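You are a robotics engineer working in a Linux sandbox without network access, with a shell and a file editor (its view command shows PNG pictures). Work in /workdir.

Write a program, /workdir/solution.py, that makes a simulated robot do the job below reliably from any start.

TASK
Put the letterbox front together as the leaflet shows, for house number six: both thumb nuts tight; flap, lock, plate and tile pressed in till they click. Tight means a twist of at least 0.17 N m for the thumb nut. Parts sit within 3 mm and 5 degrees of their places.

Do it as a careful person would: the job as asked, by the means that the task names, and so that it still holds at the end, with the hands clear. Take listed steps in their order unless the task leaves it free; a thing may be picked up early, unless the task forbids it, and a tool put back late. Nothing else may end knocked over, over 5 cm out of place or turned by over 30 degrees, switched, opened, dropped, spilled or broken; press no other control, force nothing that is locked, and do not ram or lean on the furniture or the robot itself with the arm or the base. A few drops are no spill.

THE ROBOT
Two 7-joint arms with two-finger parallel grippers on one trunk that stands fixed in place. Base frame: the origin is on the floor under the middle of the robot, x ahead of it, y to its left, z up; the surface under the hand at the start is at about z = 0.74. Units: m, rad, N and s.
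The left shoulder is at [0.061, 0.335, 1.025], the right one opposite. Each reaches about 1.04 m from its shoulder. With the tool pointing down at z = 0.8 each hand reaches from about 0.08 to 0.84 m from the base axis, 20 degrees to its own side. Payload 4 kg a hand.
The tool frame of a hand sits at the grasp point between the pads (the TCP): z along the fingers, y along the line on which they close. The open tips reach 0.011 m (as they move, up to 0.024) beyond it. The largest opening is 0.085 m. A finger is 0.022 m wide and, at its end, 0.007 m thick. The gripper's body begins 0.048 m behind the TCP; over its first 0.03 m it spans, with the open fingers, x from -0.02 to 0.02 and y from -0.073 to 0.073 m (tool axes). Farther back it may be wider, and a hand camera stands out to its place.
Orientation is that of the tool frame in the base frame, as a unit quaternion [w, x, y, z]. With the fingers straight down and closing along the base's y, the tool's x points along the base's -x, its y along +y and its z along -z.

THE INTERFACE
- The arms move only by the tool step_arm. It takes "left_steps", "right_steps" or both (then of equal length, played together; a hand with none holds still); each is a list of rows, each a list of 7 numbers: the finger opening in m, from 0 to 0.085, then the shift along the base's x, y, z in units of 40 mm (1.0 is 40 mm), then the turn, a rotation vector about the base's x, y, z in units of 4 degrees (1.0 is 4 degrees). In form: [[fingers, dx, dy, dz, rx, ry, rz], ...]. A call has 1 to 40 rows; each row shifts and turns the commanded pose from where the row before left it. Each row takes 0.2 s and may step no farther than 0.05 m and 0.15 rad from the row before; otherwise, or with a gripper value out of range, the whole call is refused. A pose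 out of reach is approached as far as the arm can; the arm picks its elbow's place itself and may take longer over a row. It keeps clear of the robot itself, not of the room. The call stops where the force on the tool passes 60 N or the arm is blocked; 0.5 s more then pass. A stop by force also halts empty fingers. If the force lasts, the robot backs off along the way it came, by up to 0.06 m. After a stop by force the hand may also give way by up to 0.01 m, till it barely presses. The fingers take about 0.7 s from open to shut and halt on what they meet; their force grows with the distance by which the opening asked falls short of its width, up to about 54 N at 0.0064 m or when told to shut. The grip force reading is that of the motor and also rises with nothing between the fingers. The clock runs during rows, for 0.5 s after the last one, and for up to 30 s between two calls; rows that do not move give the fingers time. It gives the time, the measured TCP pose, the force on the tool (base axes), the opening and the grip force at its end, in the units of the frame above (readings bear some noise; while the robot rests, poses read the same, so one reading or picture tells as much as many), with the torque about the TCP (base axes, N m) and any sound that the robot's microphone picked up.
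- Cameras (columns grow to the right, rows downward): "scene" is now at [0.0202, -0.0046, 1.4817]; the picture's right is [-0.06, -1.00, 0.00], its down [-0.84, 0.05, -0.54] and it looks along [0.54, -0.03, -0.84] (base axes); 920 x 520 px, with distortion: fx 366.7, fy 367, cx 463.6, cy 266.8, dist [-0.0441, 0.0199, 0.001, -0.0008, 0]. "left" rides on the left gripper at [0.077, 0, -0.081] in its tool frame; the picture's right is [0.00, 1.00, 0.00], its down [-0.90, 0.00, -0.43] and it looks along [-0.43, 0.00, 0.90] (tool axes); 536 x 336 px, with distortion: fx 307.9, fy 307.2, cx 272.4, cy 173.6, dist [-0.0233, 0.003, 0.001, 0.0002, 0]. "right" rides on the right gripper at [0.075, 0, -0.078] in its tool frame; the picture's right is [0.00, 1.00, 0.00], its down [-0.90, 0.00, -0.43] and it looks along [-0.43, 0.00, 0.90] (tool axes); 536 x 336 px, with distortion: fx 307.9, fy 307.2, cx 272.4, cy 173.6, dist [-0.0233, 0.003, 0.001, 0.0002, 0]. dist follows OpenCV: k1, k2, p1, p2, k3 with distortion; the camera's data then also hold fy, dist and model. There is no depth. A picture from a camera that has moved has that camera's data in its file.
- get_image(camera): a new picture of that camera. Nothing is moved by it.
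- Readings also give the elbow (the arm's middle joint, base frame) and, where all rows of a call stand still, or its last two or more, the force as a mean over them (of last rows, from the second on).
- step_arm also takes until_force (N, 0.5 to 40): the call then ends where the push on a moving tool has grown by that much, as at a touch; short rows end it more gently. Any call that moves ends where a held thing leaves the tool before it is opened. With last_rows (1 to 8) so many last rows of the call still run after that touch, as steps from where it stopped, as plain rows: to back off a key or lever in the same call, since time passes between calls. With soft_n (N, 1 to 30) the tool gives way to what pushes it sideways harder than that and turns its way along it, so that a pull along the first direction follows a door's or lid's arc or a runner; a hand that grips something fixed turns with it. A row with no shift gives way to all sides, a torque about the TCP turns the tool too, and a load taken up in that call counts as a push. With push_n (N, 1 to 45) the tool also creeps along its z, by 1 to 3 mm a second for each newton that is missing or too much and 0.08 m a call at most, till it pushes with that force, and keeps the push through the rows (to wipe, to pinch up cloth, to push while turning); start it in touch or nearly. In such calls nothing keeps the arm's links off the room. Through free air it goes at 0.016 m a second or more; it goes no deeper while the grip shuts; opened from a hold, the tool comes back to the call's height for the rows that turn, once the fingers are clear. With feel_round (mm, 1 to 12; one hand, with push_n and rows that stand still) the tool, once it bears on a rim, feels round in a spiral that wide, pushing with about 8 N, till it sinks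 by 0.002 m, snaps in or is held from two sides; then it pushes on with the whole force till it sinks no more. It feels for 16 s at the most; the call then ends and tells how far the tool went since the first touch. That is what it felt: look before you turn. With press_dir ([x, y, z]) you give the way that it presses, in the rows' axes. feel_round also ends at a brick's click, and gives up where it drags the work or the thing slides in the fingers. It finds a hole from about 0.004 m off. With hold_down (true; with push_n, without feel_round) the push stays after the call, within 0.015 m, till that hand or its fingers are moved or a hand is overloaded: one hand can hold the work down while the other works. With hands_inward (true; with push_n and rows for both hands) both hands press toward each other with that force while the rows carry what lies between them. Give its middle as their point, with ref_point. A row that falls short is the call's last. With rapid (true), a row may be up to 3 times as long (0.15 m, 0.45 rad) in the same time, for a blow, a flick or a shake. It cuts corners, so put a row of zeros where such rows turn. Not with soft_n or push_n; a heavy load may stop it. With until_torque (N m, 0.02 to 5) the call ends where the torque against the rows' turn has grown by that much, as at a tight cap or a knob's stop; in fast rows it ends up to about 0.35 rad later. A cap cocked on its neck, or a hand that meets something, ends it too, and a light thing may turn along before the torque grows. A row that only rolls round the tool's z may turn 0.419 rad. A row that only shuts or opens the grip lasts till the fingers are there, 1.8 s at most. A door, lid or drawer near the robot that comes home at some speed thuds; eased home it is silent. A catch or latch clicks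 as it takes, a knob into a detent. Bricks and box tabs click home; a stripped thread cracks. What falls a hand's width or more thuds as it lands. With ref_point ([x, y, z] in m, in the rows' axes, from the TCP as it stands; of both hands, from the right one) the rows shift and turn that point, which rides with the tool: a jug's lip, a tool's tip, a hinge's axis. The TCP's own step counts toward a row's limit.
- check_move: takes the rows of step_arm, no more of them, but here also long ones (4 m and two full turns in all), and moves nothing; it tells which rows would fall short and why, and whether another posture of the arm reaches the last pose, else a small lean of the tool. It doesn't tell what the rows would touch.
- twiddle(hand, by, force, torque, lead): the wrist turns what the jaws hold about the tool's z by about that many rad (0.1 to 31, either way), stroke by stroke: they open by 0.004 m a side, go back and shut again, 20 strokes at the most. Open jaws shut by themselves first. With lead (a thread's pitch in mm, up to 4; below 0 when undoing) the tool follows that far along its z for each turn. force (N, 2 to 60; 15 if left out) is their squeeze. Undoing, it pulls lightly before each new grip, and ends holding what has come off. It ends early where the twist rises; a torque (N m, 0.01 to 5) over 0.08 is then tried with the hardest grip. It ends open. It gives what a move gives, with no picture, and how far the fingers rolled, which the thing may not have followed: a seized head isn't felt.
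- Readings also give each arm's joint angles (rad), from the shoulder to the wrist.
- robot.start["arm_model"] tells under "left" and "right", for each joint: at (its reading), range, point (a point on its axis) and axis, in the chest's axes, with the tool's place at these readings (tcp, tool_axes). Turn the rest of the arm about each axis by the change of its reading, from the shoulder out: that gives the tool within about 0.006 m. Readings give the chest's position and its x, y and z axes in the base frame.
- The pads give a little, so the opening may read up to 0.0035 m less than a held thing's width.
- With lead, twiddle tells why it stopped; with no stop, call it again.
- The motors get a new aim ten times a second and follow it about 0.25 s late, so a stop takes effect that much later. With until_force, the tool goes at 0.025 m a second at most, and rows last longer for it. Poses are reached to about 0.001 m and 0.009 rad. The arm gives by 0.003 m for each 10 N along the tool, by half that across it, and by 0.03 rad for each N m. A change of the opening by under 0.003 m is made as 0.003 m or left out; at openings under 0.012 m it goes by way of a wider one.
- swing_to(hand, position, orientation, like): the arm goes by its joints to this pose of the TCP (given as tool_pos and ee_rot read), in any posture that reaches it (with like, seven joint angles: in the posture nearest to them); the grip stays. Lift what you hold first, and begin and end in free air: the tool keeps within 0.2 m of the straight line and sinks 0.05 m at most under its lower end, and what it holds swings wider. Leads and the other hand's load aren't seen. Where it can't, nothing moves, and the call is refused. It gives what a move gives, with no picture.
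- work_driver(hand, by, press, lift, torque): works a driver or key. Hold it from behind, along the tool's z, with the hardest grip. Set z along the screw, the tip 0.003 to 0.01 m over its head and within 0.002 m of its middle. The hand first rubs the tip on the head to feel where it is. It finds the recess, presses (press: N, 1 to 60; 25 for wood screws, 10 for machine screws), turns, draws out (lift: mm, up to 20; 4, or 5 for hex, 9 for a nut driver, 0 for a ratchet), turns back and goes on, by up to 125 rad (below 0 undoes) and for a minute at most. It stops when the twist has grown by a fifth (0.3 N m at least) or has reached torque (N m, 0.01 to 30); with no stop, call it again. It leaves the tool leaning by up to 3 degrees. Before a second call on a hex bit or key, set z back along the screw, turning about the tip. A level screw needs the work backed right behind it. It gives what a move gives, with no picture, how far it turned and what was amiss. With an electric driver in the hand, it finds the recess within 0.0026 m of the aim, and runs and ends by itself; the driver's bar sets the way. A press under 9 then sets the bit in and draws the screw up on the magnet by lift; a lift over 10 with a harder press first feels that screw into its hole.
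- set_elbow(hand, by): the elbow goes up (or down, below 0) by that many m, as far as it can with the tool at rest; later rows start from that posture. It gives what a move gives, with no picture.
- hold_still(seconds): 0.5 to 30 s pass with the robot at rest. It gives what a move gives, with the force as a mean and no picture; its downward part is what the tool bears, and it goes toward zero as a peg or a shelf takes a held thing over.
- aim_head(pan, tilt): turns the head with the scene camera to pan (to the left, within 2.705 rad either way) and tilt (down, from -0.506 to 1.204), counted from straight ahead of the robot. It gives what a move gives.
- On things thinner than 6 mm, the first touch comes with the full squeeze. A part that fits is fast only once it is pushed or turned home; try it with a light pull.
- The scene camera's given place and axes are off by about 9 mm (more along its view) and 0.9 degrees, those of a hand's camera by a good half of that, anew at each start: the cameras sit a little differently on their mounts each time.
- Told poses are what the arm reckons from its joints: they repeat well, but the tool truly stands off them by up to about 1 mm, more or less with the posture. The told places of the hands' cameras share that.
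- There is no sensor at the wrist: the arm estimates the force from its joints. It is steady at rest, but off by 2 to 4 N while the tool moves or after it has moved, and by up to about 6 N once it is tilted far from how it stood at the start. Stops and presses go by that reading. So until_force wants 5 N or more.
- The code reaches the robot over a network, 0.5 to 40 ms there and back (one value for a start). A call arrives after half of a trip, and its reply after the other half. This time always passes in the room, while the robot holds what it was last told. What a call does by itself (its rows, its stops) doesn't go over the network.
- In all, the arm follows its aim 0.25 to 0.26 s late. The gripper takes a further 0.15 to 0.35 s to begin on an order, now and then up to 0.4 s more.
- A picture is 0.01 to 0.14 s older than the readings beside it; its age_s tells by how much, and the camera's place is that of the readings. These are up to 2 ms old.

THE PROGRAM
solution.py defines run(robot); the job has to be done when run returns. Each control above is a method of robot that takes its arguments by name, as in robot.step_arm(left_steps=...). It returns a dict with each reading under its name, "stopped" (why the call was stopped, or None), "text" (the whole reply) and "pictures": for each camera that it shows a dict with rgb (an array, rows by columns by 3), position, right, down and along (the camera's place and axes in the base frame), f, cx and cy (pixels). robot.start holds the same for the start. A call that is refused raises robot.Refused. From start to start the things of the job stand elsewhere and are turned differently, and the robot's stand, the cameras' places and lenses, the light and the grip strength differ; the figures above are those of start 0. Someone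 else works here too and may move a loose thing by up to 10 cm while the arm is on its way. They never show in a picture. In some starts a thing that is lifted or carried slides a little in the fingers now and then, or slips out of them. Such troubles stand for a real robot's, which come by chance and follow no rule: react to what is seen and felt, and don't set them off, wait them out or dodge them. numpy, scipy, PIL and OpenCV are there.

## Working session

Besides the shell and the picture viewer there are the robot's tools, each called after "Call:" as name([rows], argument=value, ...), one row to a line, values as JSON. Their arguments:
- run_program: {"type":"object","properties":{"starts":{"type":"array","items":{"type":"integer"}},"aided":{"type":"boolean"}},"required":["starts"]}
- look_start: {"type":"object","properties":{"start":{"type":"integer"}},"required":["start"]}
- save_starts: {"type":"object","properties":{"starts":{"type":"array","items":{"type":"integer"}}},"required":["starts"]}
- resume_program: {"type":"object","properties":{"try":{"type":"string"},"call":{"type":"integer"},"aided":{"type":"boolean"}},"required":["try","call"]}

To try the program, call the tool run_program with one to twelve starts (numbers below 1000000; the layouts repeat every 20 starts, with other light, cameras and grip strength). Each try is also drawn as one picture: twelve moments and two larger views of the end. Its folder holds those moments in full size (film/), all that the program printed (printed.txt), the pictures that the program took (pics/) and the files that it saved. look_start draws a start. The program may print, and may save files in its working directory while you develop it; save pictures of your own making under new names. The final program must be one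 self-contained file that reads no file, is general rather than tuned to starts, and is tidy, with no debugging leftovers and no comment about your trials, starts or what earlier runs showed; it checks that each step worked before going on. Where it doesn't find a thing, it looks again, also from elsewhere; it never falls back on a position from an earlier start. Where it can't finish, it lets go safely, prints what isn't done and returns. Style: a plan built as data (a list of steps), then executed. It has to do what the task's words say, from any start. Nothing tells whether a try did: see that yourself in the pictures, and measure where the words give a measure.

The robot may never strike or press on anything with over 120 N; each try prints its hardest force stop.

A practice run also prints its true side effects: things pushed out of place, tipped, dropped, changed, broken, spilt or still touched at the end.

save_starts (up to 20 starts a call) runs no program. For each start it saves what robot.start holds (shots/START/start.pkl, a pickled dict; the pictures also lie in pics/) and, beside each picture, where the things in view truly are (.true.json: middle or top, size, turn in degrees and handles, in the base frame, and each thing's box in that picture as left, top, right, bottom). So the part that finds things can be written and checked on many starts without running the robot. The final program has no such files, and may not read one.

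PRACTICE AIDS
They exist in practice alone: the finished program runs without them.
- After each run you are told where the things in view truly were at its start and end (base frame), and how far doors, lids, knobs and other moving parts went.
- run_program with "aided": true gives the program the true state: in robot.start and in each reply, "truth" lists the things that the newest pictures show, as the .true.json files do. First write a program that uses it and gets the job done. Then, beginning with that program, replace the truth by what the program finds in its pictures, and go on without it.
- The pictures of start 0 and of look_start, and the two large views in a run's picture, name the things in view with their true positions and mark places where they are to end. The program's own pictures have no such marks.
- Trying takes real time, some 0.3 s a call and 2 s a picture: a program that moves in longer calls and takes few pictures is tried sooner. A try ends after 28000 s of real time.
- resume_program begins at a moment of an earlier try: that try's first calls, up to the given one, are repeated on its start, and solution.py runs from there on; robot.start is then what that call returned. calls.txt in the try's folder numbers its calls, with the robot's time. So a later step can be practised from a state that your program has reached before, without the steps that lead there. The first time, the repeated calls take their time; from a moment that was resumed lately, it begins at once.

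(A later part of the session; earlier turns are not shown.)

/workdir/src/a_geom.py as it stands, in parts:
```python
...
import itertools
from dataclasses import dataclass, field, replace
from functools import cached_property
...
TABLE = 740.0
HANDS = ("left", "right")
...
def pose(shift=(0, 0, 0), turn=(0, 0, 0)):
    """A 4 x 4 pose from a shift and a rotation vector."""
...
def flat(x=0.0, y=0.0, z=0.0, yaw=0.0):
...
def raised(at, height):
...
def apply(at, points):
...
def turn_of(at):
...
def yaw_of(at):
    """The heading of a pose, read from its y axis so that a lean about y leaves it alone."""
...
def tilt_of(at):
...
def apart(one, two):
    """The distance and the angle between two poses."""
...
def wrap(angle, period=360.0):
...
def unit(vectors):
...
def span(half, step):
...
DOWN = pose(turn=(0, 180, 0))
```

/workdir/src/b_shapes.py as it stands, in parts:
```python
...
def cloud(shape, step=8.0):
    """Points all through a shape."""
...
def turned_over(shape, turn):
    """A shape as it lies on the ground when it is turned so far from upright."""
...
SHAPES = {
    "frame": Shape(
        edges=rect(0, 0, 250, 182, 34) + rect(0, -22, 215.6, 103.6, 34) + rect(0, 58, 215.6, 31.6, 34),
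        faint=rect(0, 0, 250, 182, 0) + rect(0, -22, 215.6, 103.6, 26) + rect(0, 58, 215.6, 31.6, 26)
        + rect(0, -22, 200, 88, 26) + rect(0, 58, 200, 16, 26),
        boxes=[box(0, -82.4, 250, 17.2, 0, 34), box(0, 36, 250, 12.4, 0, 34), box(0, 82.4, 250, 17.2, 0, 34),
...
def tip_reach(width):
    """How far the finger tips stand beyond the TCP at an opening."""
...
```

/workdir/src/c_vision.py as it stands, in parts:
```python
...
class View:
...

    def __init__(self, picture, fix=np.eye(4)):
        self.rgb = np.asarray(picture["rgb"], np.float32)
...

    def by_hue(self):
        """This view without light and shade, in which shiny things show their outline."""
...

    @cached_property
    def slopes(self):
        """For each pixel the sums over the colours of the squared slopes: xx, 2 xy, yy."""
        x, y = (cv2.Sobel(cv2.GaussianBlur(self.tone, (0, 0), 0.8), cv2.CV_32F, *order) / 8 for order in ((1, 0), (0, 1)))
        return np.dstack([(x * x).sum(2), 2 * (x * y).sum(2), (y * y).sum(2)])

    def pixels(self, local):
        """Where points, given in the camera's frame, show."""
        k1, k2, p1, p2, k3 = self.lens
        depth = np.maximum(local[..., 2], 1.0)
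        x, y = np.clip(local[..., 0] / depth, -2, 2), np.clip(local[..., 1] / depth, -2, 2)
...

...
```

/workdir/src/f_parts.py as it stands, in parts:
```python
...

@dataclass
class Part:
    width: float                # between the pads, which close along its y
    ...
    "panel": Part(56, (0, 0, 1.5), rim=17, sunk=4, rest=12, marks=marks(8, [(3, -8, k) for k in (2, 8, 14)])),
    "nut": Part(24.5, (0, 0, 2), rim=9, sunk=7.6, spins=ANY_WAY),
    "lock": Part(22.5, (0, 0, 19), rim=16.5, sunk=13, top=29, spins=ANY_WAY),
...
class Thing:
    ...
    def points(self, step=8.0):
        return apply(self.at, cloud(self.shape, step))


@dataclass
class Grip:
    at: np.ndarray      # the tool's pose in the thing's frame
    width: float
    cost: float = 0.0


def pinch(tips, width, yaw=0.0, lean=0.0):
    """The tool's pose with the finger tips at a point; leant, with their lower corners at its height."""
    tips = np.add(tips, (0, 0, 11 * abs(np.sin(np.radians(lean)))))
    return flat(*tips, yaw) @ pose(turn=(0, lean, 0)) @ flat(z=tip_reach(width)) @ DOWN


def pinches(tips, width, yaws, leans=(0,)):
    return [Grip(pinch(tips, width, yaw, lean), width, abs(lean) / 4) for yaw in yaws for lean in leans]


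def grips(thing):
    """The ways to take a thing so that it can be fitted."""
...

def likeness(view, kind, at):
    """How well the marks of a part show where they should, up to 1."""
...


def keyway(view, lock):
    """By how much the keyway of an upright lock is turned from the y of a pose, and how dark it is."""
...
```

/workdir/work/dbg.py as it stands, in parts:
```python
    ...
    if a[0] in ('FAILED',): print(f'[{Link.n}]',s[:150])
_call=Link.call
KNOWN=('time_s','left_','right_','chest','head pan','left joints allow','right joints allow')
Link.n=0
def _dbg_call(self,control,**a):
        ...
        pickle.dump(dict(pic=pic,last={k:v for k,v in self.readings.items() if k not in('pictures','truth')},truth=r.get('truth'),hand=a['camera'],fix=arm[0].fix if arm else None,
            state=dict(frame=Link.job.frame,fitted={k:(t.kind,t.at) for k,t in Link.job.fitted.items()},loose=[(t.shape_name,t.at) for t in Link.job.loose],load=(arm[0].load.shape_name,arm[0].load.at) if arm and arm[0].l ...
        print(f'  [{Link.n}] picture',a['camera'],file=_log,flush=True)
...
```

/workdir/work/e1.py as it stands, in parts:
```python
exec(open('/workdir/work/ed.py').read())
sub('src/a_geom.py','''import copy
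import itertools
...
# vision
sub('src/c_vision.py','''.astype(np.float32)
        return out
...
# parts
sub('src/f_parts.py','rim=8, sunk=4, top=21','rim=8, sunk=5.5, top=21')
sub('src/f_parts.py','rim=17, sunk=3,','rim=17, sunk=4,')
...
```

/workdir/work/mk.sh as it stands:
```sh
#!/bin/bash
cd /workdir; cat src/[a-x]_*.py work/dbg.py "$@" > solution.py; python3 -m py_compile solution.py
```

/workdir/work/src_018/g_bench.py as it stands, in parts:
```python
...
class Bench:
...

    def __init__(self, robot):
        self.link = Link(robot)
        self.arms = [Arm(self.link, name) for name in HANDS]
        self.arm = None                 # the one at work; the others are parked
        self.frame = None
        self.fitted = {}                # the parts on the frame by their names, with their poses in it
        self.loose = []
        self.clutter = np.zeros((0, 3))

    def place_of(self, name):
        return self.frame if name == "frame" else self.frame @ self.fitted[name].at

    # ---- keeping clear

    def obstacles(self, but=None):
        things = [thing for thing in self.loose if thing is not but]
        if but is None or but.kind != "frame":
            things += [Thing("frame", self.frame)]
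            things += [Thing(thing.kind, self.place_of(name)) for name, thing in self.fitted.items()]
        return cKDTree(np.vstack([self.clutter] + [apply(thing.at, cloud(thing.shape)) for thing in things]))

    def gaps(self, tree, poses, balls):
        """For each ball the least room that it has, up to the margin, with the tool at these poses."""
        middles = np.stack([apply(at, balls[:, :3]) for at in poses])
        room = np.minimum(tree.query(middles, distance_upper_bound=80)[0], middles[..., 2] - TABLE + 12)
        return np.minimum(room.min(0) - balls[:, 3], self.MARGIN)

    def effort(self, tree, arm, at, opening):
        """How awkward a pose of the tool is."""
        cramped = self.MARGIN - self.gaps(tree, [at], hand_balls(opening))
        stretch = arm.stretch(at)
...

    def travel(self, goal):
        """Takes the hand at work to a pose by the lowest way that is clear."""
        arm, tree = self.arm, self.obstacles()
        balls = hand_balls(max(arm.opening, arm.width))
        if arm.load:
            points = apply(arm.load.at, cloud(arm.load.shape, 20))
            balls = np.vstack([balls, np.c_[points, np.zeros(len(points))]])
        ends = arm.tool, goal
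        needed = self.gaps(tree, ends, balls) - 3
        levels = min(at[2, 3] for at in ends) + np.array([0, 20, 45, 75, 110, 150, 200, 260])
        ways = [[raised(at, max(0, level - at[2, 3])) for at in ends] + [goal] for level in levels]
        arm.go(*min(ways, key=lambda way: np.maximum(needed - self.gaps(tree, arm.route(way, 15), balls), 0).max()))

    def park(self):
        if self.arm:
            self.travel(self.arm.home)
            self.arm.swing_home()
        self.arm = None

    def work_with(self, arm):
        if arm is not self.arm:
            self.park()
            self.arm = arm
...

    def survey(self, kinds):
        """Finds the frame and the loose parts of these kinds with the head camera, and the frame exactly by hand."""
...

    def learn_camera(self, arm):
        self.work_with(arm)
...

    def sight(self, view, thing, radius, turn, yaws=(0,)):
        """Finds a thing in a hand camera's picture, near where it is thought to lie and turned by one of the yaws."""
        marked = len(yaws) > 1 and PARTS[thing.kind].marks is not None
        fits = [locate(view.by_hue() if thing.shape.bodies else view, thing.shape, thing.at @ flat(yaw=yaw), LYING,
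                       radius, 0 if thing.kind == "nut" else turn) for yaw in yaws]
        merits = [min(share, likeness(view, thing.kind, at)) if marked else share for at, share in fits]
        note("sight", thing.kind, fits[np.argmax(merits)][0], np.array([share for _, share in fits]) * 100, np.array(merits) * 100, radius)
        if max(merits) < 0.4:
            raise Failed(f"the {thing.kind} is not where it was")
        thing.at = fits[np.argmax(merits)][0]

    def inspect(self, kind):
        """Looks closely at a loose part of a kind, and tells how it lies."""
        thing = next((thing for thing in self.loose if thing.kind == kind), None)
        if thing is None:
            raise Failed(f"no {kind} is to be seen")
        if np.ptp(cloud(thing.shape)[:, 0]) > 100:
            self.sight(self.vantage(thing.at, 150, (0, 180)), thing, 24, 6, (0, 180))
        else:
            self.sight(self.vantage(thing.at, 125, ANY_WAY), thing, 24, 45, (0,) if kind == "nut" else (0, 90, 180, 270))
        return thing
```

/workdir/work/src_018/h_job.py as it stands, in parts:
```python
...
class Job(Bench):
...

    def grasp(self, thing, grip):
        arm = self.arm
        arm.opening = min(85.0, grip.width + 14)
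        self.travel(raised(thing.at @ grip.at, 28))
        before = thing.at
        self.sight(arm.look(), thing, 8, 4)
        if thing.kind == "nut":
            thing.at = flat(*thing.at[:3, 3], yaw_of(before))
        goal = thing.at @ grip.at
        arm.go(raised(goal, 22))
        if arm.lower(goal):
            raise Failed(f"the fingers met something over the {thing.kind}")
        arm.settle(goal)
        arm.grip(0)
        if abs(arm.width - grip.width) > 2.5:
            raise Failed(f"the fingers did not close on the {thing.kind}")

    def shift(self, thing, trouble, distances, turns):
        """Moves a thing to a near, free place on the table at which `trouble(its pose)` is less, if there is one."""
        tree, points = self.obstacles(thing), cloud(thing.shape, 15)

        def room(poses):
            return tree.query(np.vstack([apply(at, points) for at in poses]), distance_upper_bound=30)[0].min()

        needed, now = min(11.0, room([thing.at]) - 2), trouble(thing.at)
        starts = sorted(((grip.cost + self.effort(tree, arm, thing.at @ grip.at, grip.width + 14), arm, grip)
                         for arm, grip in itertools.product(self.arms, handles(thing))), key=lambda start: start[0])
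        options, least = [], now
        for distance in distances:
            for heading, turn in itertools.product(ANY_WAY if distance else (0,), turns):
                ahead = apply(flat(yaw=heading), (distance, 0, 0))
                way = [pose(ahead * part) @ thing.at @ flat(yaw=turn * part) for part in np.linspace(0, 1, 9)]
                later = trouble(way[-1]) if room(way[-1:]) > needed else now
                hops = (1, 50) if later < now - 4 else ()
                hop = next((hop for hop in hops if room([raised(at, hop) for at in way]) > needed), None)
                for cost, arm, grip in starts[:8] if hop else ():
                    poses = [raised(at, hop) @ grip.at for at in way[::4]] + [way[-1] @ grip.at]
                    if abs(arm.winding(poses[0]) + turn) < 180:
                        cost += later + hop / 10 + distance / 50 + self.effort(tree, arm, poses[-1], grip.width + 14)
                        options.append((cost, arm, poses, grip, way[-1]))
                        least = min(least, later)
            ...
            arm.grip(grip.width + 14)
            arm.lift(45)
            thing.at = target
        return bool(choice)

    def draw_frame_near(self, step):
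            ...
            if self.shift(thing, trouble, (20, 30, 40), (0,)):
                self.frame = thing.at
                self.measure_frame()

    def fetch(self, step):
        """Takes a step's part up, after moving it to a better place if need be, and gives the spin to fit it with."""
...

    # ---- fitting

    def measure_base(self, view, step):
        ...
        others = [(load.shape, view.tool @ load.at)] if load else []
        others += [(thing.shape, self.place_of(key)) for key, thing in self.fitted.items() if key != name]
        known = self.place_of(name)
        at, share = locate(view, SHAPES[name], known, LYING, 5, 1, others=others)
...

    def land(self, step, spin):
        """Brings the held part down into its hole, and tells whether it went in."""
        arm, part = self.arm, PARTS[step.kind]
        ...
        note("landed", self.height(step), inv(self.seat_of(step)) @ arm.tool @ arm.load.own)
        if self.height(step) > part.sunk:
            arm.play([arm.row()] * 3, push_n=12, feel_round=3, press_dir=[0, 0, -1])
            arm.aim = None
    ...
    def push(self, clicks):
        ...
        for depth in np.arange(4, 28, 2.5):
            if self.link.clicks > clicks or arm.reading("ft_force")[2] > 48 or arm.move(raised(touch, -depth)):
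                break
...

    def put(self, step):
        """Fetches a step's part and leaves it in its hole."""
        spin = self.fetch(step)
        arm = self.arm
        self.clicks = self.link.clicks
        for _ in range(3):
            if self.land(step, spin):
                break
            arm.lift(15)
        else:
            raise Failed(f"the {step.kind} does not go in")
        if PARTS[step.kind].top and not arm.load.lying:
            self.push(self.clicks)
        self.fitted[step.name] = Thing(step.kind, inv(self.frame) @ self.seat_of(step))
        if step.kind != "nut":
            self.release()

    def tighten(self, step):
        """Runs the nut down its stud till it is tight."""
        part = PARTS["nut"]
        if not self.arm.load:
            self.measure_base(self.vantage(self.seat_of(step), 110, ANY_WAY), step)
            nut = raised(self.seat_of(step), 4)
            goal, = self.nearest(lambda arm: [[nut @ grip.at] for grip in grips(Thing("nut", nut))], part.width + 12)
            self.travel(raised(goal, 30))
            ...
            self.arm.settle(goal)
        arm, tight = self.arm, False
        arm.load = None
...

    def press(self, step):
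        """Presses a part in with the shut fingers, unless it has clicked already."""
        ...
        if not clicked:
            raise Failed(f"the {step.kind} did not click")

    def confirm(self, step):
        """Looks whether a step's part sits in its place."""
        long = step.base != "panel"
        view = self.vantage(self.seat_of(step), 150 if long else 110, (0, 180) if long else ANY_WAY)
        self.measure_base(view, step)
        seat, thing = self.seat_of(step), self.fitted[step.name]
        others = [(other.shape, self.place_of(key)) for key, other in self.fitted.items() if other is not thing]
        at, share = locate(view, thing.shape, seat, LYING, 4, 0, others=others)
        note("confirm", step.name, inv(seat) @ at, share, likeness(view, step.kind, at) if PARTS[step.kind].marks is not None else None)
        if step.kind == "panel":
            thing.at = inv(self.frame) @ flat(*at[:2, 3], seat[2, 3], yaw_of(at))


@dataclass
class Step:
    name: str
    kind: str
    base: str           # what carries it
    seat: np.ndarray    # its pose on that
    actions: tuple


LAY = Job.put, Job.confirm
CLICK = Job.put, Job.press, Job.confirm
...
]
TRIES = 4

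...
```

```bash
cd /workdir; cat > work/e2.py <<'E'
exec(open('/workdir/work/ed.py').read())
sub('src/a_geom.py','from dataclasses','from contextlib import suppress\nfrom dataclasses')
between('src/c_vision.py','    def by_hue','    @cached_property\n    def slopes','''    @cached_property
    def hue(self):
        """This view without light and shade, in which shiny things show their outline."""
        out = copy.copy(self)
        logs = np.log(cv2.GaussianBlur(self.rgb / self.rgb.mean((0, 1)), (0, 0), 0.7) + 0.1)
        out.tone = (200 * (logs - logs.mean(2, keepdims=True))).astype(np.float32)
        out.__dict__.pop("slopes", None)
        return out

''')
sub('src/f_parts.py','''        return apply(self.at, cloud(self.shape, step))
''','''        return apply(self.at, cloud(self.shape, step))

    def clearest(self, view):
        """The view, or its hues, whichever shows it better."""
        return view.hue if self.kind == "lock" or self.kind == "nut" and not self.askew else view

    def likeness(self, view):
        """How well its marks show where they should, up to 1."""
        part = PARTS[self.kind]
        half_x, half_y, z = np.abs(part.marks).max(0) + (3, 3, 0)
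        face = np.log(view.plane(view.tone.mean(2), self.own @ flat(z=z), half_x, half_y, 0.5) + 5)
        gaps = cKDTree(part.marks[:, :2]).query(np.stack(np.meshgrid(span(half_x, 0.5), span(half_y, 0.5)), -1))[0]
        face, ink = (unit(values - values.mean()) for values in (face.ravel(), np.exp(-(gaps.ravel() / 2.2) ** 2)))
        return part.ink * face @ ink

    @property
    def marked(self):
        """It has marks, and they face up."""
        marks = PARTS[self.kind].marks
        return marks is not None and self.shape.own[2, 2] * (1 if marks[0, 2] else -1) > 0.99
''')
between('src/f_parts.py','def likeness(view, kind, at)','def keyway','')
sub('src/f_parts.py','rim=9, sunk=7.6, spins=ANY_WAY)','rim=9, sunk=7.6, spins=ANY_WAY, marks=marks(0, [(0, 0, 2)]))')

between('src/g_bench.py','    def __init__','    def gaps','''    def __init__(self, robot):
        self.link = Link(robot)
        self.arms = [Arm(self.link, name) for name in HANDS]
        self.arm = None                 # the one at work; the other is parked
        self.frame = None
        self.fitted = {}                # the parts on the frame by their names, with their poses in it
        self.loose = []
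        self.wanted = None              # the part of the step at hand, where it was last known to be
        self.before = None              # the head camera's picture at the beginning of that step
        self.overview = None
        self.bias = np.eye(4)           # takes what the head camera sees to where it is
        self.clutter = np.zeros((0, 3))

    def place_of(self, name):
        return self.frame if name == "frame" else self.frame @ self.fitted[name].at

    def assembly(self):
        """The frame and the parts on it, by their names."""
        kinds = {} if self.frame is None else {"frame": "frame", **{name: it.kind for name, it in self.fitted.items()}}
        return {name: Thing(kind, self.place_of(name)) for name, kind in kinds.items()}

    # ---- keeping clear

    def obstacles(self, but=None):
        things = [thing for thing in self.loose if thing is not but]
        if but is None or but.kind != "frame":
            things += self.assembly().values()
        return cKDTree(np.vstack([self.clutter] + [thing.points() for thing in things]))

''')
between('src/g_bench.py','    def travel','    def park','''    def travel(self, goal):
        """Takes the hand at work to a pose by the shortest way that is clear and in reach."""
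        arm, tree = self.arm, self.obstacles()
        balls = hand_balls(max(arm.opening, arm.width))
        if arm.load:
            points = arm.load.points(20)
            balls = np.vstack([balls, np.c_[points, np.zeros(len(points))]])
        ends = arm.tool, goal
        needed, longest = self.gaps(tree, ends, balls) - 3, max(728, *map(arm.stretch, ends))

        def way(rise, inward):
            start, end = (raised(at, max(0, min(other[2, 3] for other in ends) + rise - at[2, 3])) for at in ends)
            return [start, *(pose(-inward * unit(at[:3, 3] * (1, 1, 0))) @ at for at in (start, end)), end, goal]

        def fault(goals):
            poses = arm.route(goals, 15)
            return (np.maximum(needed - self.gaps(tree, poses, balls), 0).max() + len(poses) / 100
                    + max(0, max(map(arm.stretch, poses)) - longest))

        arm.go(*min((way(rise, inward) for inward in (0, 90) for rise in (0, 20, 45, 75, 110, 150, 200, 260)), key=fault))

''')
between('src/g_bench.py','    def survey','    def learn_camera','''    def look_over(self):
        """Parks the hands and gives the head camera's picture of the table."""
        self.park()
        self.link.call("aim_head", pan=0.0, tilt=0.95)
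        return View(self.link.picture("scene"))

    def sweep(self, kind):
        """Yields the places at which a hand camera, from high above the table, seems to see a thing."""
        for x, y in ((420, -170), (650, -170), (650, 280), (420, 280)):
            with suppress(Failed):
                at, merit = Overview(self.vantage(flat(x, y, TABLE), 290, ANY_WAY)).spot(kind)
                note("sweep", kind, at, merit)
                if merit > 0.35:
                    yield at

    def survey(self, view, kinds):
        """Finds the frame and the loose parts of these kinds in the head camera's picture; gives those that moved."""
        overview = self.overview = Overview(view)
        overview.compare(self.before)
        frame, merit = overview.spot("frame")
        note("spot frame", frame, merit)
        known = [] if self.frame is None else [self.frame]
        if known and abs(wrap(yaw_of(frame) - yaw_of(self.frame))) > 90:
            frame = frame @ flat(yaw=180)
        guesses = [self.bias @ frame] * int(merit > 0.4) + known
        if guesses:
            overview.blot(SHAPES["frame"], inv(self.bias) @ guesses[0])
        found = []
        for kind in sorted(kinds, key=list(PATCHES).index):
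            at, merit = overview.spot(kind)
            note("spot", kind, at, merit)
            if merit > 0.48:
                found.append(Thing(kind, raised(at, PARTS[kind].rest), LIES[kind][0]))
                overview.blot(found[-1].shape, found[-1].at)

        def same(old, new):
            return old.kind == new.kind and norm(old.at[:2, 3] - (self.bias @ new.at)[:2, 3]) < 15

        moved = [new for new in found if not any(same(old, new) for old in self.loose)]
        kept = [old for old in self.loose if any(same(old, new) for new in found)
                or old.kind not in [new.kind for new in moved]]
        self.clutter, self.loose = apply(self.bias, overview.clutter()), kept + moved
        self.measure_frame(guesses or list(itertools.islice(self.sweep("frame"), 1)))
        if guesses and not known:
            self.bias = pose(self.frame[:3, 3] - frame[:3, 3])
            self.clutter = apply(self.bias, self.clutter)
        for thing in moved:
            thing.at = self.bias @ thing.at
        return moved

    def measure_frame(self, guesses):
        """Measures the frame; a hand that has not done so yet learns from it how its camera sits."""
        if not guesses:
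            raise Failed("the frame is not to be seen")
        self.frame = guesses[0]
        for arm in self.arms[::-1]:
            if arm.fix is None:
                self.learn_camera(arm)
        view = self.vantage(self.frame, 190, ANY_WAY)
        at, share = max((locate(view, SHAPES["frame"], guess, LYING, 36, 6) for guess in [self.frame] + guesses[1:]),
                        key=lambda fit: fit[1])
        note("frame", at, share)
        if share < 0.35:
            self.frame = guesses[-1]
            raise Failed("the frame is not where it seemed to be")
        self.frame = flat(*at[:2, 3], TABLE, yaw_of(at))

''')
between('src/g_bench.py','    def sight',None,'''    def sight(self, view, thing, radius, turn, yaws=(0,)):
        """Finds a thing in a hand camera's picture, near where it is thought to lie and turned by one of the yaws."""
        fits = [locate(thing.clearest(view), thing.shape, thing.at @ flat(yaw=yaw), ASKEW if thing.askew else LYING,
                       radius, 0 if thing.round else turn) for yaw in yaws]
        merits = [min(share, replace(thing, at=at).likeness(view)) if len(yaws) > 1 and thing.marked else share
                  for at, share in fits]
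        note("sight", thing.kind, fits[np.argmax(merits)][0], np.array([share for _, share in fits]) * 100, np.array(merits) * 100, radius)
        if max(merits) < (0.3 if thing.askew else 0.4):
            raise Failed(f"the {thing.kind} is not where it was")
        at = fits[np.argmax(merits)][0]
        thing.at = at @ flat(yaw=yaw_of(thing.at) - yaw_of(at)) if thing.round else at

    def inspect(self, kind):
        """Looks closely at a loose part of a kind, and tells how it lies."""
        thing = self.wanted = next((thing for thing in self.loose if thing.kind == kind), None)
        if thing is None:
            raise Failed(f"no {kind} is to be seen")
        if thing.long:
            self.sight(self.vantage(thing.at, 150, (0, 180)), thing, 24, 6, (0, 180))
        else:
            self.sight(self.vantage(thing.at, 125, ANY_WAY), thing, 24, 45, (0,) if thing.round else (0, 90, 180, 270))
        return thing

    # ---- looking for a part that is lost

    def credence(self, thing):
        """What seems to lie on something else is believed only where the head camera saw a change."""
        if not thing.askew:
            return 1.0
        return 0.5 + 0.45 * float(ramp(self.overview.newness(thing.shape, inv(self.bias) @ thing.at), 0.05, 0.3))

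    def candidates(self, view, thing, cells, ground, others):
        """The likeliest poses of a part that lies one way up, so many cells of a grid about its place."""
        cell, sweep = (30, 15) if thing.long else (16, 30)
        yaws = [0] if thing.round else range(0, 360 if thing.shape.bodies else 180, sweep)
        trials = []
        for x, y, yaw in itertools.product(span(cells * cell, cell), span(cells * cell, cell), yaws):
            at = rested(thing.shape, flat(*(thing.at[:2, 3] + (x, y)), TABLE, yaw), ground)
            points = outline(view, thing.shape, at, others)
            if tilt_of(at) < 50 and len(points) >= 10:
                trial = replace(thing, askew=at[2, 3] > TABLE + 2)
                heights = sorted({0, 0 if trial.askew else PARTS[thing.kind].rest})
                trial.at, merit = next(search(trial.clearest(view), points, at, cell / 2 + 1,
                                              0 if thing.round else sweep / 2, heights))
                trials.append((trial.at, merit * self.credence(trial)))
        return distinct(sorted(trials, key=lambda trial: -trial[1]), cloud(thing.shape, 30), 6)

    def recognise(self, view, kind, near, cells):
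        """The likeliest way in which a picture shows a part near a place, however it lies, and its merit up to 1."""
        things = self.loose + list(self.assembly().values())
        ground = np.vstack([thing.points(4) for thing in things])
        ground = ground[norm(ground[:, :2] - near[:2, 3], axis=1) < (210 if Thing(kind, near).long else 80)]
        others = [(thing.shape, thing.at) for thing in things]
        face = self.wanted.own[:3, 2] if self.wanted else np.array([0, 0, 1.0])
        best = None, 0.0
        for shape in LIES[kind]:
            for at in self.candidates(view, Thing(kind, near, shape), cells, ground, others):
                trials = [Thing(kind, at, shape, askew=True)]
                trials += [Thing(kind, flat(*at[:2, 3], level, yaw_of(at)), shape)
                           for level in {TABLE, TABLE + PARTS[kind].rest} if abs(at[2, 3] - level) < 6]
                for trial, yaw in itertools.product(trials, (0, 180) if shape.edges else (0,)):
                    fit, merit = refine(trial.clearest(view), shape, trial.at @ flat(yaw=yaw),
                                        ASKEW if trial.askew else LYING, others, (5, 4, 3, 2, 2))
                    thing = replace(trial, at=fit)
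                    merit *= self.credence(thing) * ((1.15 if thing.likeness(view) > 0.5 else 0.5) if thing.marked else 1)
                    best = max(best, (thing, merit + 0.03 * thing.own[:3, 2] @ face), key=lambda result: result[1])
        note("recognise", kind, *([LIES[kind].index(best[0].shape), best[0].at, best[0].askew] if best[0] else []), best[1], near, cells)
        return best

    def hunt(self, kind, places):
        """Looks at one place after another, and then more closely, till it finds a part there."""
        for place in places:
            with suppress(Failed):
                heights = (190, 150) if Thing(kind, place).long else (140, 115)
                thing, merit = self.recognise(self.vantage(flat(*place[:2, 3], TABLE + 20), heights[0], ANY_WAY), kind, place, 2)
                if merit > 0.4:
                    view = self.vantage(thing.at, heights[1], (0, 180) if thing.long else ANY_WAY)
                    thing, merit = self.recognise(view, kind, thing.at, 1)
                if merit > 0.5:
                    self.overview.blot(thing.shape, inv(self.bias) @ thing.at)
                    self.clutter = apply(self.bias, self.overview.clutter())
                    self.loose.insert(0, thing)
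                    self.wanted = thing
                    return thing
        raise Failed(f"no {kind} is to be seen")

    def recover(self, kind, kinds):
        """Looks over the table anew after a mishap, and for the part of a kind, if one is given, wherever it is."""
        self.loose = [thing for thing in self.loose if thing is not self.wanted]
        moved = self.survey(self.look_over(), kinds)
        if kind:
            self.loose = [thing for thing in self.loose if thing.kind != kind or thing not in moved]
            places = [thing.at for thing in moved + [self.wanted] if thing and thing.kind == kind]
            places += [self.bias @ at for at in self.overview.changes(LIES[kind][0])]
            self.hunt(kind, itertools.chain(places, self.sweep(kind)))
''')

H='src/h_job.py'
between(H,'    def grasp','    def shift','''    def grasp(self, thing, grip):
        """Shuts the fingers on a thing, after a last look from close by."""
        arm = self.arm
        arm.opening = min(85.0, grip.width + 14)
        hover = max(28, cloud(thing.shape)[:, 2].max() + 10 - apply(grip.at, (0, 0, tip_reach(grip.width)))[2])
        self.travel(thing.at @ flat(z=hover) @ grip.at)
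        self.sight(arm.look(), thing, 8, 4)
        goal = thing.at @ grip.at
        arm.go(thing.at @ flat(z=hover - 6) @ grip.at)
        if not arm.lower(goal):
            arm.settle(goal)
        elif apart(arm.tool, goal)[0] > (7 if thing.askew else 2):
            raise Failed(f"the fingers met something over the {thing.kind}")
        arm.grip(0)
        if abs(arm.width - grip.width) > (7 if thing.askew else 2.5):
            raise Failed(f"the fingers did not close on the {thing.kind}")

    def take_up(self, thing):
        """Lifts the thing on which the fingers are shut."""
        arm = self.arm
        self.loose.remove(thing)
        arm.load = replace(thing, at=inv(arm.tool) @ thing.at)
        self.origin = arm.tool
        arm.lift(30)

    def release(self):
        arm = self.arm
        self.wanted.at = arm.tool @ arm.load.at
        arm.grip(arm.width + 8)
        arm.load = None
        arm.lift(45)

    def set_down(self, goal):
        """Takes what the hand holds to where the tool's pose is `goal`, lowers it till it bears, and lets go."""
        self.travel(raised(goal, 30))
        self.arm.lower(raised(goal, -4))
        self.release()

    def let_go(self):
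        """Frees the hand at work after a mishap; what it still holds goes back where it was taken from."""
        arm = self.arm
        if arm and arm.load:
            self.wanted.at = arm.tool @ arm.load.at
            if arm.width > 4:
                with suppress(Failed):
                    self.set_down(self.origin)
            if arm.load and arm.width > 4:
                arm.lower(raised(arm.tool, min(0, self.origin[2, 3] - arm.tool[2, 3])))
            arm.load = None
        if arm and arm.opening < arm.width + 3:
            arm.grip(arm.width + 10)
        if arm and arm.tool[2, 3] < TABLE + 130:
            arm.move(raised(arm.tool, 60))

    def relay(self, thing):
        """Lays a part that lies awkwardly on free table, turned a quarter over if it is not the right way up."""
        tree, starts, options = self.obstacles(thing), [], []
        for arm, grip in itertools.product(self.arms, grips(thing) if thing.long else handles(thing)):
            for roll in (0,) if grips(thing) else (-90, 90):
                laid = turned_over(thing.shape, turn_of(pose(turn=grip.at[:3, 1] * roll) @ thing.shape.own))
                tool = laid.own @ inv(thing.shape.own) @ grip.at
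                if (not roll or laid.own[2, 2] > thing.shape.own[2, 2] + 0.5) and tilt_of(tool @ DOWN) < 61:
                    cost = self.effort(tree, arm, thing.at @ grip.at, grip.width + 14) + (0 if roll else grip.cost)
                    starts.append((cost + self.effort(tree, arm, flat(*thing.at[:3, 3]) @ tool, 85) / 20, arm, grip, laid, tool))
        grid = [flat(x, y, TABLE, yaw) for x in range(280, 700, 40) for y in range(-400, 440, 40) for yaw in range(0, 360, 15)]
        for cost, arm, grip, laid, tool in sorted(starts, key=lambda start: start[0])[:6]:
            pick, points = thing.at @ grip.at, cloud(laid, 20)
            rooms = tree.query([apply(at, points) for at in grid], distance_upper_bound=45)[0].min(1).clip(0, 45)
            costs = (45 - rooms) / 2 + 100 * (rooms < 7) + [apart(at @ tool, pick)[0] / 60 for at in grid]
            for index in np.argsort(costs)[:250]:
                put = grid[index] @ tool
                extra = self.effort(tree, arm, put, grip.width + 8) + abs(arm.winding(put) - arm.winding(pick)) / 200
                options.append((cost + costs[index] + extra, arm, [raised(pick, 30), pick, raised(put, 45), put], grip))
        choice = self.choose(options)
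        if not choice:
            raise Failed(f"no hand can take the {thing.kind} from where it lies")
        self.grasp(thing, choice[3])
        self.take_up(thing)
        self.set_down(choice[2][-1])

''')
sub(H,'''            arm.lift(45)
            thing.at = target
''','''            arm.lift(45)
            thing.at = target
''')
sub(H,'''                self.frame = thing.at
                self.measure_frame()
''','''                self.measure_frame([thing.at, self.frame])
''')
between(H,'    def fetch','    # ---- fitting','''    def ready(self, step):
        """Gives a step's part, after moving it, if need be, till a hand can take it straight to its seat."""
        thing = self.wanted or self.inspect(step.kind)
        for _ in range(4):
            tree = self.obstacles(thing)

            def trouble(at):
                return min((way[0] for way in self.carries(tree, step, replace(thing, at=at))), default=HARD)

            now = HARD if thing.askew else trouble(thing.at)
            note("direct", now)
            turns = (0,) if thing.round else range(-150, 151, 30)
            if now > AWKWARD and not thing.askew and grips(thing) and self.shift(thing, trouble, (0, 40, 80, 130, 200), turns):
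                self.loose.remove(thing)
            elif now >= HARD:
                self.relay(thing)
            else:
                break
            thing = self.hunt(step.kind, [thing.at])
        return thing

    def fetch(self, step):
        """Takes a step's part up, and gives the spin to fit it with."""
        thing = self.ready(step)
        choice = None if thing.askew else self.choose(self.carries(self.obstacles(thing), step, thing), HARD)
        if not choice:
            raise Failed(f"no hand can take the {step.kind} to its place")
        _, arm, _, grip, spin = choice
        self.grasp(thing, grip)
        view = arm.look()
        if not thing.upright:
            thing.at = flat(*thing.at[:3, 3], yaw_of(view.tool @ inv(grip.at)))
        thing.at, share = refine(view, thing.shape, thing.at, LYING[:5] + (0.1,) if thing.shape.bodies else LYING)
        note("gripped", thing.kind, thing.at, share, "offset", inv(view.tool @ inv(grip.at)) @ thing.at)
        self.seen = inv(view.tool) @ refine(view, thing.shape, thing.at, IN_HAND)[0]
        self.take_up(thing)
        return spin

    def check_load(self):
        """Looks at what the hand holds, follows it if its edges show that it has slid, and gives the picture."""
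        arm, load = self.arm, self.arm.load
        if abs(arm.width - PARTS[load.kind].width) > 3:
            raise Failed(f"the {load.kind} slipped out of the fingers")
        view = arm.look()
        if load.shape.edges:
            before = view.tool @ self.seen
            at, share = max((refine(view, load.shape, raised(before, -drop), IN_HAND) for drop in (0, 2, 4, 6, 9, 12, -3)),
                            key=lambda result: result[1] - 0.02 * apart(result[0], before)[0])
            note("held", load.kind, inv(before) @ at, share)
            rise = at[2, 3] - before[2, 3]
            if share > 0.45 and abs(rise) > 2.2:
                load.at, self.seen = (inv(view.tool) @ raised(view.tool @ held, rise) for held in (load.at, self.seen))
                note("SLID", rise)
        return view

''')
sub(H,'''        others += [(thing.shape, self.place_of(key)) for key, thing in self.fitted.items() if key != name]
''','''        others += [(thing.shape, thing.at) for key, thing in self.assembly().items() if key not in (name, "frame")]
''')
sub(H,'''    def land(self, step, spin):
        """Brings the held part down into its hole, and tells whether it went in."""''','''    def land(self, step, spin, feel):
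        """Brings the held part down into its hole, feeling for it if need be, and tells whether it went in."""''')
sub(H,'if self.height(step) > part.sunk:\n','if feel or self.height(step) > part.sunk:\n')
sub(H,'''arm.reading("ft_force")[2] > 48''','''arm.reading("ft_force")[2] > 50''')
between(H,'    def put(self','    def tighten','''    def put(self, step):
        """Fetches a step's part and leaves it in its hole; what the fingers hold upright they push home at once."""
        spin = self.fetch(step)
        arm = self.arm
        pushed = PARTS[step.kind].top and arm.load.upright and step.kind != "lock"
        self.clicks, self.rolled = self.link.clicks, 0.0
        for attempt in range(3):
            sunk = self.land(step, spin, pushed and attempt == 1)
            if pushed and self.push(self.clicks) or sunk and (attempt == 2 or not pushed):
                break
            arm.lift(15)
        else:
            raise Failed(f"the {step.kind} does not go in")
        self.fitted[step.name] = Thing(step.kind, inv(self.frame) @ self.seat_of(step))
        if step.kind != "nut":
            self.release()

    def misplaced(self, step, what):
        """The failure of a part that turns out to be loose still."""
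        self.wanted = Thing(step.kind, self.seat_of(step))
        del self.fitted[step.name]
        return Failed(f"the {step.name} {what}")

''')
between(H,'        arm, tight = self.arm, False','    def press','''        arm, arm.load = self.arm, None
        for _ in range(5):
            reply = arm.use("twiddle", by=20.0, force=20, torque=0.28, lead=1.0)
            note("twiddled", [l[:60] for l in reply["text"].splitlines() if l.startswith(("stopped", "fingers"))], arm.tool[2, 3] - self.seat_of(step)[2, 3])
            self.rolled += abs(reply["fingers rolled"])
            if "stopped:" in reply["text"]:
                break
        arm.grip(part.width + 12)
        arm.lift(45)
        if "on nothing" in reply["text"]:
            raise self.misplaced(step, "is not on its stud")
        if "rose to the torque" not in reply["text"] or self.rolled < 20:
            raise Failed(f"the {step.name} did not get tight")

    def turn_keyway(self, step):
        """Turns the lock, which stands in its hole, till its keyway runs as in the leaflet."""
        part = PARTS["lock"]
        for slack in (1.2, 1.6, 2.0, 2.5, 3.0):
            view = self.vantage(raised(self.seat_of(step), 8), 80, (90, 270))
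            self.measure_base(view, step)
            lock = raised(self.seat_of(step), 9)
            error, depth = keyway(view, lock)
            note("keyway", error, depth)
            if depth < 0.15:
                raise self.misplaced(step, "does not stand in its hole")
            if abs(error) < slack:
                return
            start, end = self.nearest(lambda arm: [[lock @ pinch(part.tips, part.width, yaw + turn) for turn in (error, 0)]
                                                   for yaw in ANY_WAY], part.width + 12)
            arm = self.arm
            self.travel(raised(start, 25))
            arm.lower(start)
            arm.settle(start)
            arm.grip(part.width - 2)
            arm.go(end)
            arm.grip(part.width + 12)
            arm.lift(40)
        raise Failed("the lock does not turn into line")

''')
sub(H,'''raise Failed(f"the {step.kind} did not click")''','''raise self.misplaced(step, "did not click")''')
between(H,'    def confirm','@dataclass\nclass Step','''    def confirm(self, step):
        """Looks, from a second side too if in doubt, whether a step's part sits in its place."""
        height, yaws = (150, (0, 180)) if step.base != "panel" else (110, (90, 270) if step.kind == "lock" else ANY_WAY)
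        for rise, turn in ((0, 0), (25, 25)):
            view = self.vantage(self.seat_of(step), height + rise, np.add(yaws, turn))
            self.measure_base(view, step)
            seat, rest = self.seat_of(step), self.assembly()
            thing = rest.pop(step.name)
            others = [(other.shape, other.at) for key, other in rest.items() if key != "frame"]
            thing.at, share = locate(view, thing.shape, seat, LYING, 4, 0, others=others)
            distance, angle = apart(refine(view, thing.shape, thing.at, FREE, others)[0] if thing.long else thing.at, seat)
            if step.kind == "lock":
                angle = abs(keyway(view, seat)[0])
            note("confirm", step.name, inv(seat) @ thing.at, share, distance, angle, thing.likeness(view) if thing.marked else None)
            if share > 0.35 and distance < 3 and (angle < 5 or step.kind == "nut") and (not thing.marked or thing.likeness(view) > 0.5):
                self.fitted[step.name].at = inv(self.frame) @ flat(*thing.at[:2, 3], seat[2, 3], yaw_of(thing.at))
                return
        if Job.tighten not in step.actions and Job.press not in step.actions:
            raise self.misplaced(step, "does not lie in its place")
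        print(f"The {step.name} is fast, but it does not look right.")


''')
between(H,'TRIES = 4',None,'''TRIES = 5


def carry_out(job, step):
    """Does a step, looking over the table anew after each mishap. Gives the reason if it cannot."""
    reason, done = None, 0
    for _ in range(TRIES):
        kinds = [other.kind for other in PLAN if other.name not in job.fitted]
        try:
            if reason and job.before:
                job.recover(None if step.name in job.fitted else step.kind, kinds)
            else:
                job.wanted, job.before = None, job.look_over()
                if job.frame is None:
                    job.survey(job.before, kinds)
            for action in step.actions[done if step.name in job.fitted else 0:]:
                action(job, step)
                done = step.actions.index(action) + 1
            return None
        except (Failed, ValueError, TypeError, IndexError, cv2.error) as failure:
            reason = str(failure)
            note("FAILED", step.name, reason, trace(failure))
            with suppress(Failed):
                job.let_go()
    return reason


def run(robot):
    job = Job(robot)
    with suppress(Failed):
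        job.clear_view()
    for index, step in enumerate(PLAN):
        note("STEP", step.name)
        reason = carry_out(job, step)
        if reason:
            print(f"Not done: {', '.join(rest.name for rest in PLAN[index:])} ({reason}).")
            break
    try:
        job.park()
    except Failed as failure:
        job.let_go()
        print(f"The hands are not parked ({failure}).")
''')
sub('work/dbg.py','''loose=[(t.shape_name,t.at) for t in Link.job.loose],load=(arm[0].load.shape_name,arm[0].load.at) if arm and arm[0].load else None)''','''loose=[_th(t) for t in Link.job.loose],load=_th(arm[0].load) if arm and arm[0].load else None,wanted=Link.job.wanted and _th(Link.job.wanted),bias=Link.job.bias)''')
sub('work/dbg.py','_call=Link.call','''def _th(t): return (t.kind,t.at,LIES[t.kind].index(t.shape),t.askew)
def trace(e):
    import traceback
    return '' if isinstance(e,Failed) else 'BUG '+' '.join(traceback.format_exception(e)[-3:]).replace('\\n',' ')
_call=Link.call''')
sub('work/dbg.py',"'left joints allow',","'stops so far','left joints allow',")
sub('work/dbg.py',"s[:150]","s[:400 if 'BUG' in s else 90]")
E
python3 work/e2.py && bash work/mk.sh && python3 - <<'E'
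exec(open('/workdir/work/dev.py').read())
v=load('018_start48',261); print([k for k in v.last if not k.startswith(('left','right'))])
print(Thing('lock',np.eye(4),LIES['lock'][0]).own.round(2))
E
```

```text
['stopped', 'text', 'time_s', 'chest position', 'chest axes', 'head pan, tilt', 'arm_model', 'taken', 'every row is in reach', 'stopped in row 5 (left hand)', 'the left tool went since the first touch', 'stopped in row 3 (left hand)', 'heard', 'stopped in row 10 (left hand)', 'stopped in row 6 (left hand)', 'fingers rolled', 'strokes', 'stopped in row 6 (right hand)', 'stopped in row 7 (right hand)']
[[ 0.22  0.   -0.97 14.58]
 [ 0.    1.    0.    0.  ]
 [ 0.97  0.    0.22  7.25]
 [ 0.    0.    0.    1.  ]]
```

```bash
cd /workdir && ls && ls src work && wc -l src/*.py solution.py && cat work/mk.sh work/dbg.py
```

```text
__pycache__
pics
runs
shots
solution.py
src
start0
work
src:
a_geom.py
b_shapes.py
c_vision.py
d_finder.py
e_arm.py
f_parts.py
g_bench.py
h_job.py

work:
a.png
b.png
base.py
c.png
cal_frame.npy
cal_r.npy
cal_rframe.npy
d.png
data.py
dbg.py
dev.py
dims.py
e1.py
e2.py
ed.py
fix0_left.npy
fix0_right.npy
held.pkl
m0.png
m1.png
m2.png
m3.png
m4.png
meas.py
meas2.py
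meas3.py
meas4.py
mk.sh
pv.py
src_018
t1.py
t10.py
t11.py
t12.py
t13.py
t14.py
t15.py
t16.py
t17.py
t18.py
t19.py
t2.py
t20.py
t21.py
t22.py
t3.py
t4.py
t5.py
t6.py
t7.py
t8.py
t9.py
v0.py
x1.py
x2.py
x3.py
x_common.py
    70 src/a_geom.py
   114 src/b_shapes.py
   248 src/c_vision.py
   136 src/d_finder.py
   179 src/e_arm.py
   173 src/f_parts.py
   303 src/g_bench.py
   443 src/h_job.py
  1709 solution.py
  3375 total
#!/bin/bash
cd /workdir; cat src/[a-x]_*.py work/dbg.py "$@" > solution.py; python3 -m py_compile solution.py


# ---- debug layer
import pickle, time
np.set_printoptions(suppress=True,precision=2,linewidth=220)
def show(at): return np.r_[at[:3,3],turn_of(inv(flat(yaw=yaw_of(at)))@at)[:2],yaw_of(at)].round(2)
def showt(at): return show(at@inv(DOWN))
_log=open('log.txt','w')
def _fmt(x):
    if isinstance(x,np.ndarray) and x.shape==(4,4): x=show(x)
    if isinstance(x,np.ndarray): return '['+' '.join(f'{v:.1f}' for v in x.ravel())+']'
    return f'{x:.2f}' if isinstance(x,(float,np.floating)) else str(x)
def note(*a):
    s=' '.join(_fmt(x) for x in a); print('#',s,file=_log,flush=True)
    if a[0] in ('FAILED',): print(f'[{Link.n}]',s[:400 if 'BUG' in s else 90])
def _th(t): return (t.kind,t.at,LIES[t.kind].index(t.shape),t.askew)
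def trace(e):
    import traceback
    return '' if isinstance(e,Failed) else 'BUG '+' '.join(traceback.format_exception(e)[-3:]).replace('\n',' ')
_call=Link.call
KNOWN=('time_s','left_','right_','chest','head pan','stops so far','left joints allow','right joints allow')
Link.n=0
def _dbg_call(self,control,**a):
    Link.n+=1
    try: r=_call(self,control,**a)
    except Failed as e: print(f'  [{Link.n}] REFUSED',e,file=_log,flush=True); raise
    if control=='get_image':
        pic=dict(r['pictures'][a['camera']]); arm=[x for x in Link.job.arms if x.name==a['camera']]
        pickle.dump(dict(pic=pic,last={k:v for k,v in self.readings.items() if k not in('pictures','truth')},truth=r.get('truth'),hand=a['camera'],fix=arm[0].fix if arm else None,
            state=dict(frame=Link.job.frame,fitted={k:(t.kind,t.at) for k,t in Link.job.fitted.items()},loose=[_th(t) for t in Link.job.loose],load=_th(arm[0].load) if arm and arm[0].load else None,wanted=Link.job.wanted and _th(Link.job.wanted),bias=Link.job.bias)),open(f'p{Link.n:03d}.pkl','wb'))
        print(f'  [{Link.n}] picture',a['camera'],file=_log,flush=True)
    elif control=='check_move':
        if 'fall short' in r['text']: print(f'  [{Link.n}] check',r['text'][:200].replace('\n',' '),file=_log,flush=True)
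    else:
        h=a.get('hand') or ('left' if 'left_steps' in a else 'right')
        q=r[h+'_ee_rot']; T=pose(np.array(r[h+'_tool_pos'])*1000); T[:3,:3]=Rotation.from_quat(np.roll(q,-1)).as_matrix()
        extra=[l[:130] for l in r['text'].split('\n') if not l.startswith(KNOWN)]
        print(f'  [{Link.n}] {r["time_s"]} {control[:5]} {h[0]}',{k:v for k,v in a.items() if not k.endswith('_steps') and k not in('hand','position','orientation','like')} or '',_fmt(showt(T)),'F',r[h+'_ft_force'],'w',round(r[h+'_width']*1000,1),'j',_fmt(np.array(r[h+'_joint angles'])),extra or '',file=_log,flush=True)
    return r
Link.call=_dbg_call
_init=Bench.__init__
def _dbg_init(self,robot): _init(self,robot); Link.job=self
Bench.__init__=_dbg_init
```

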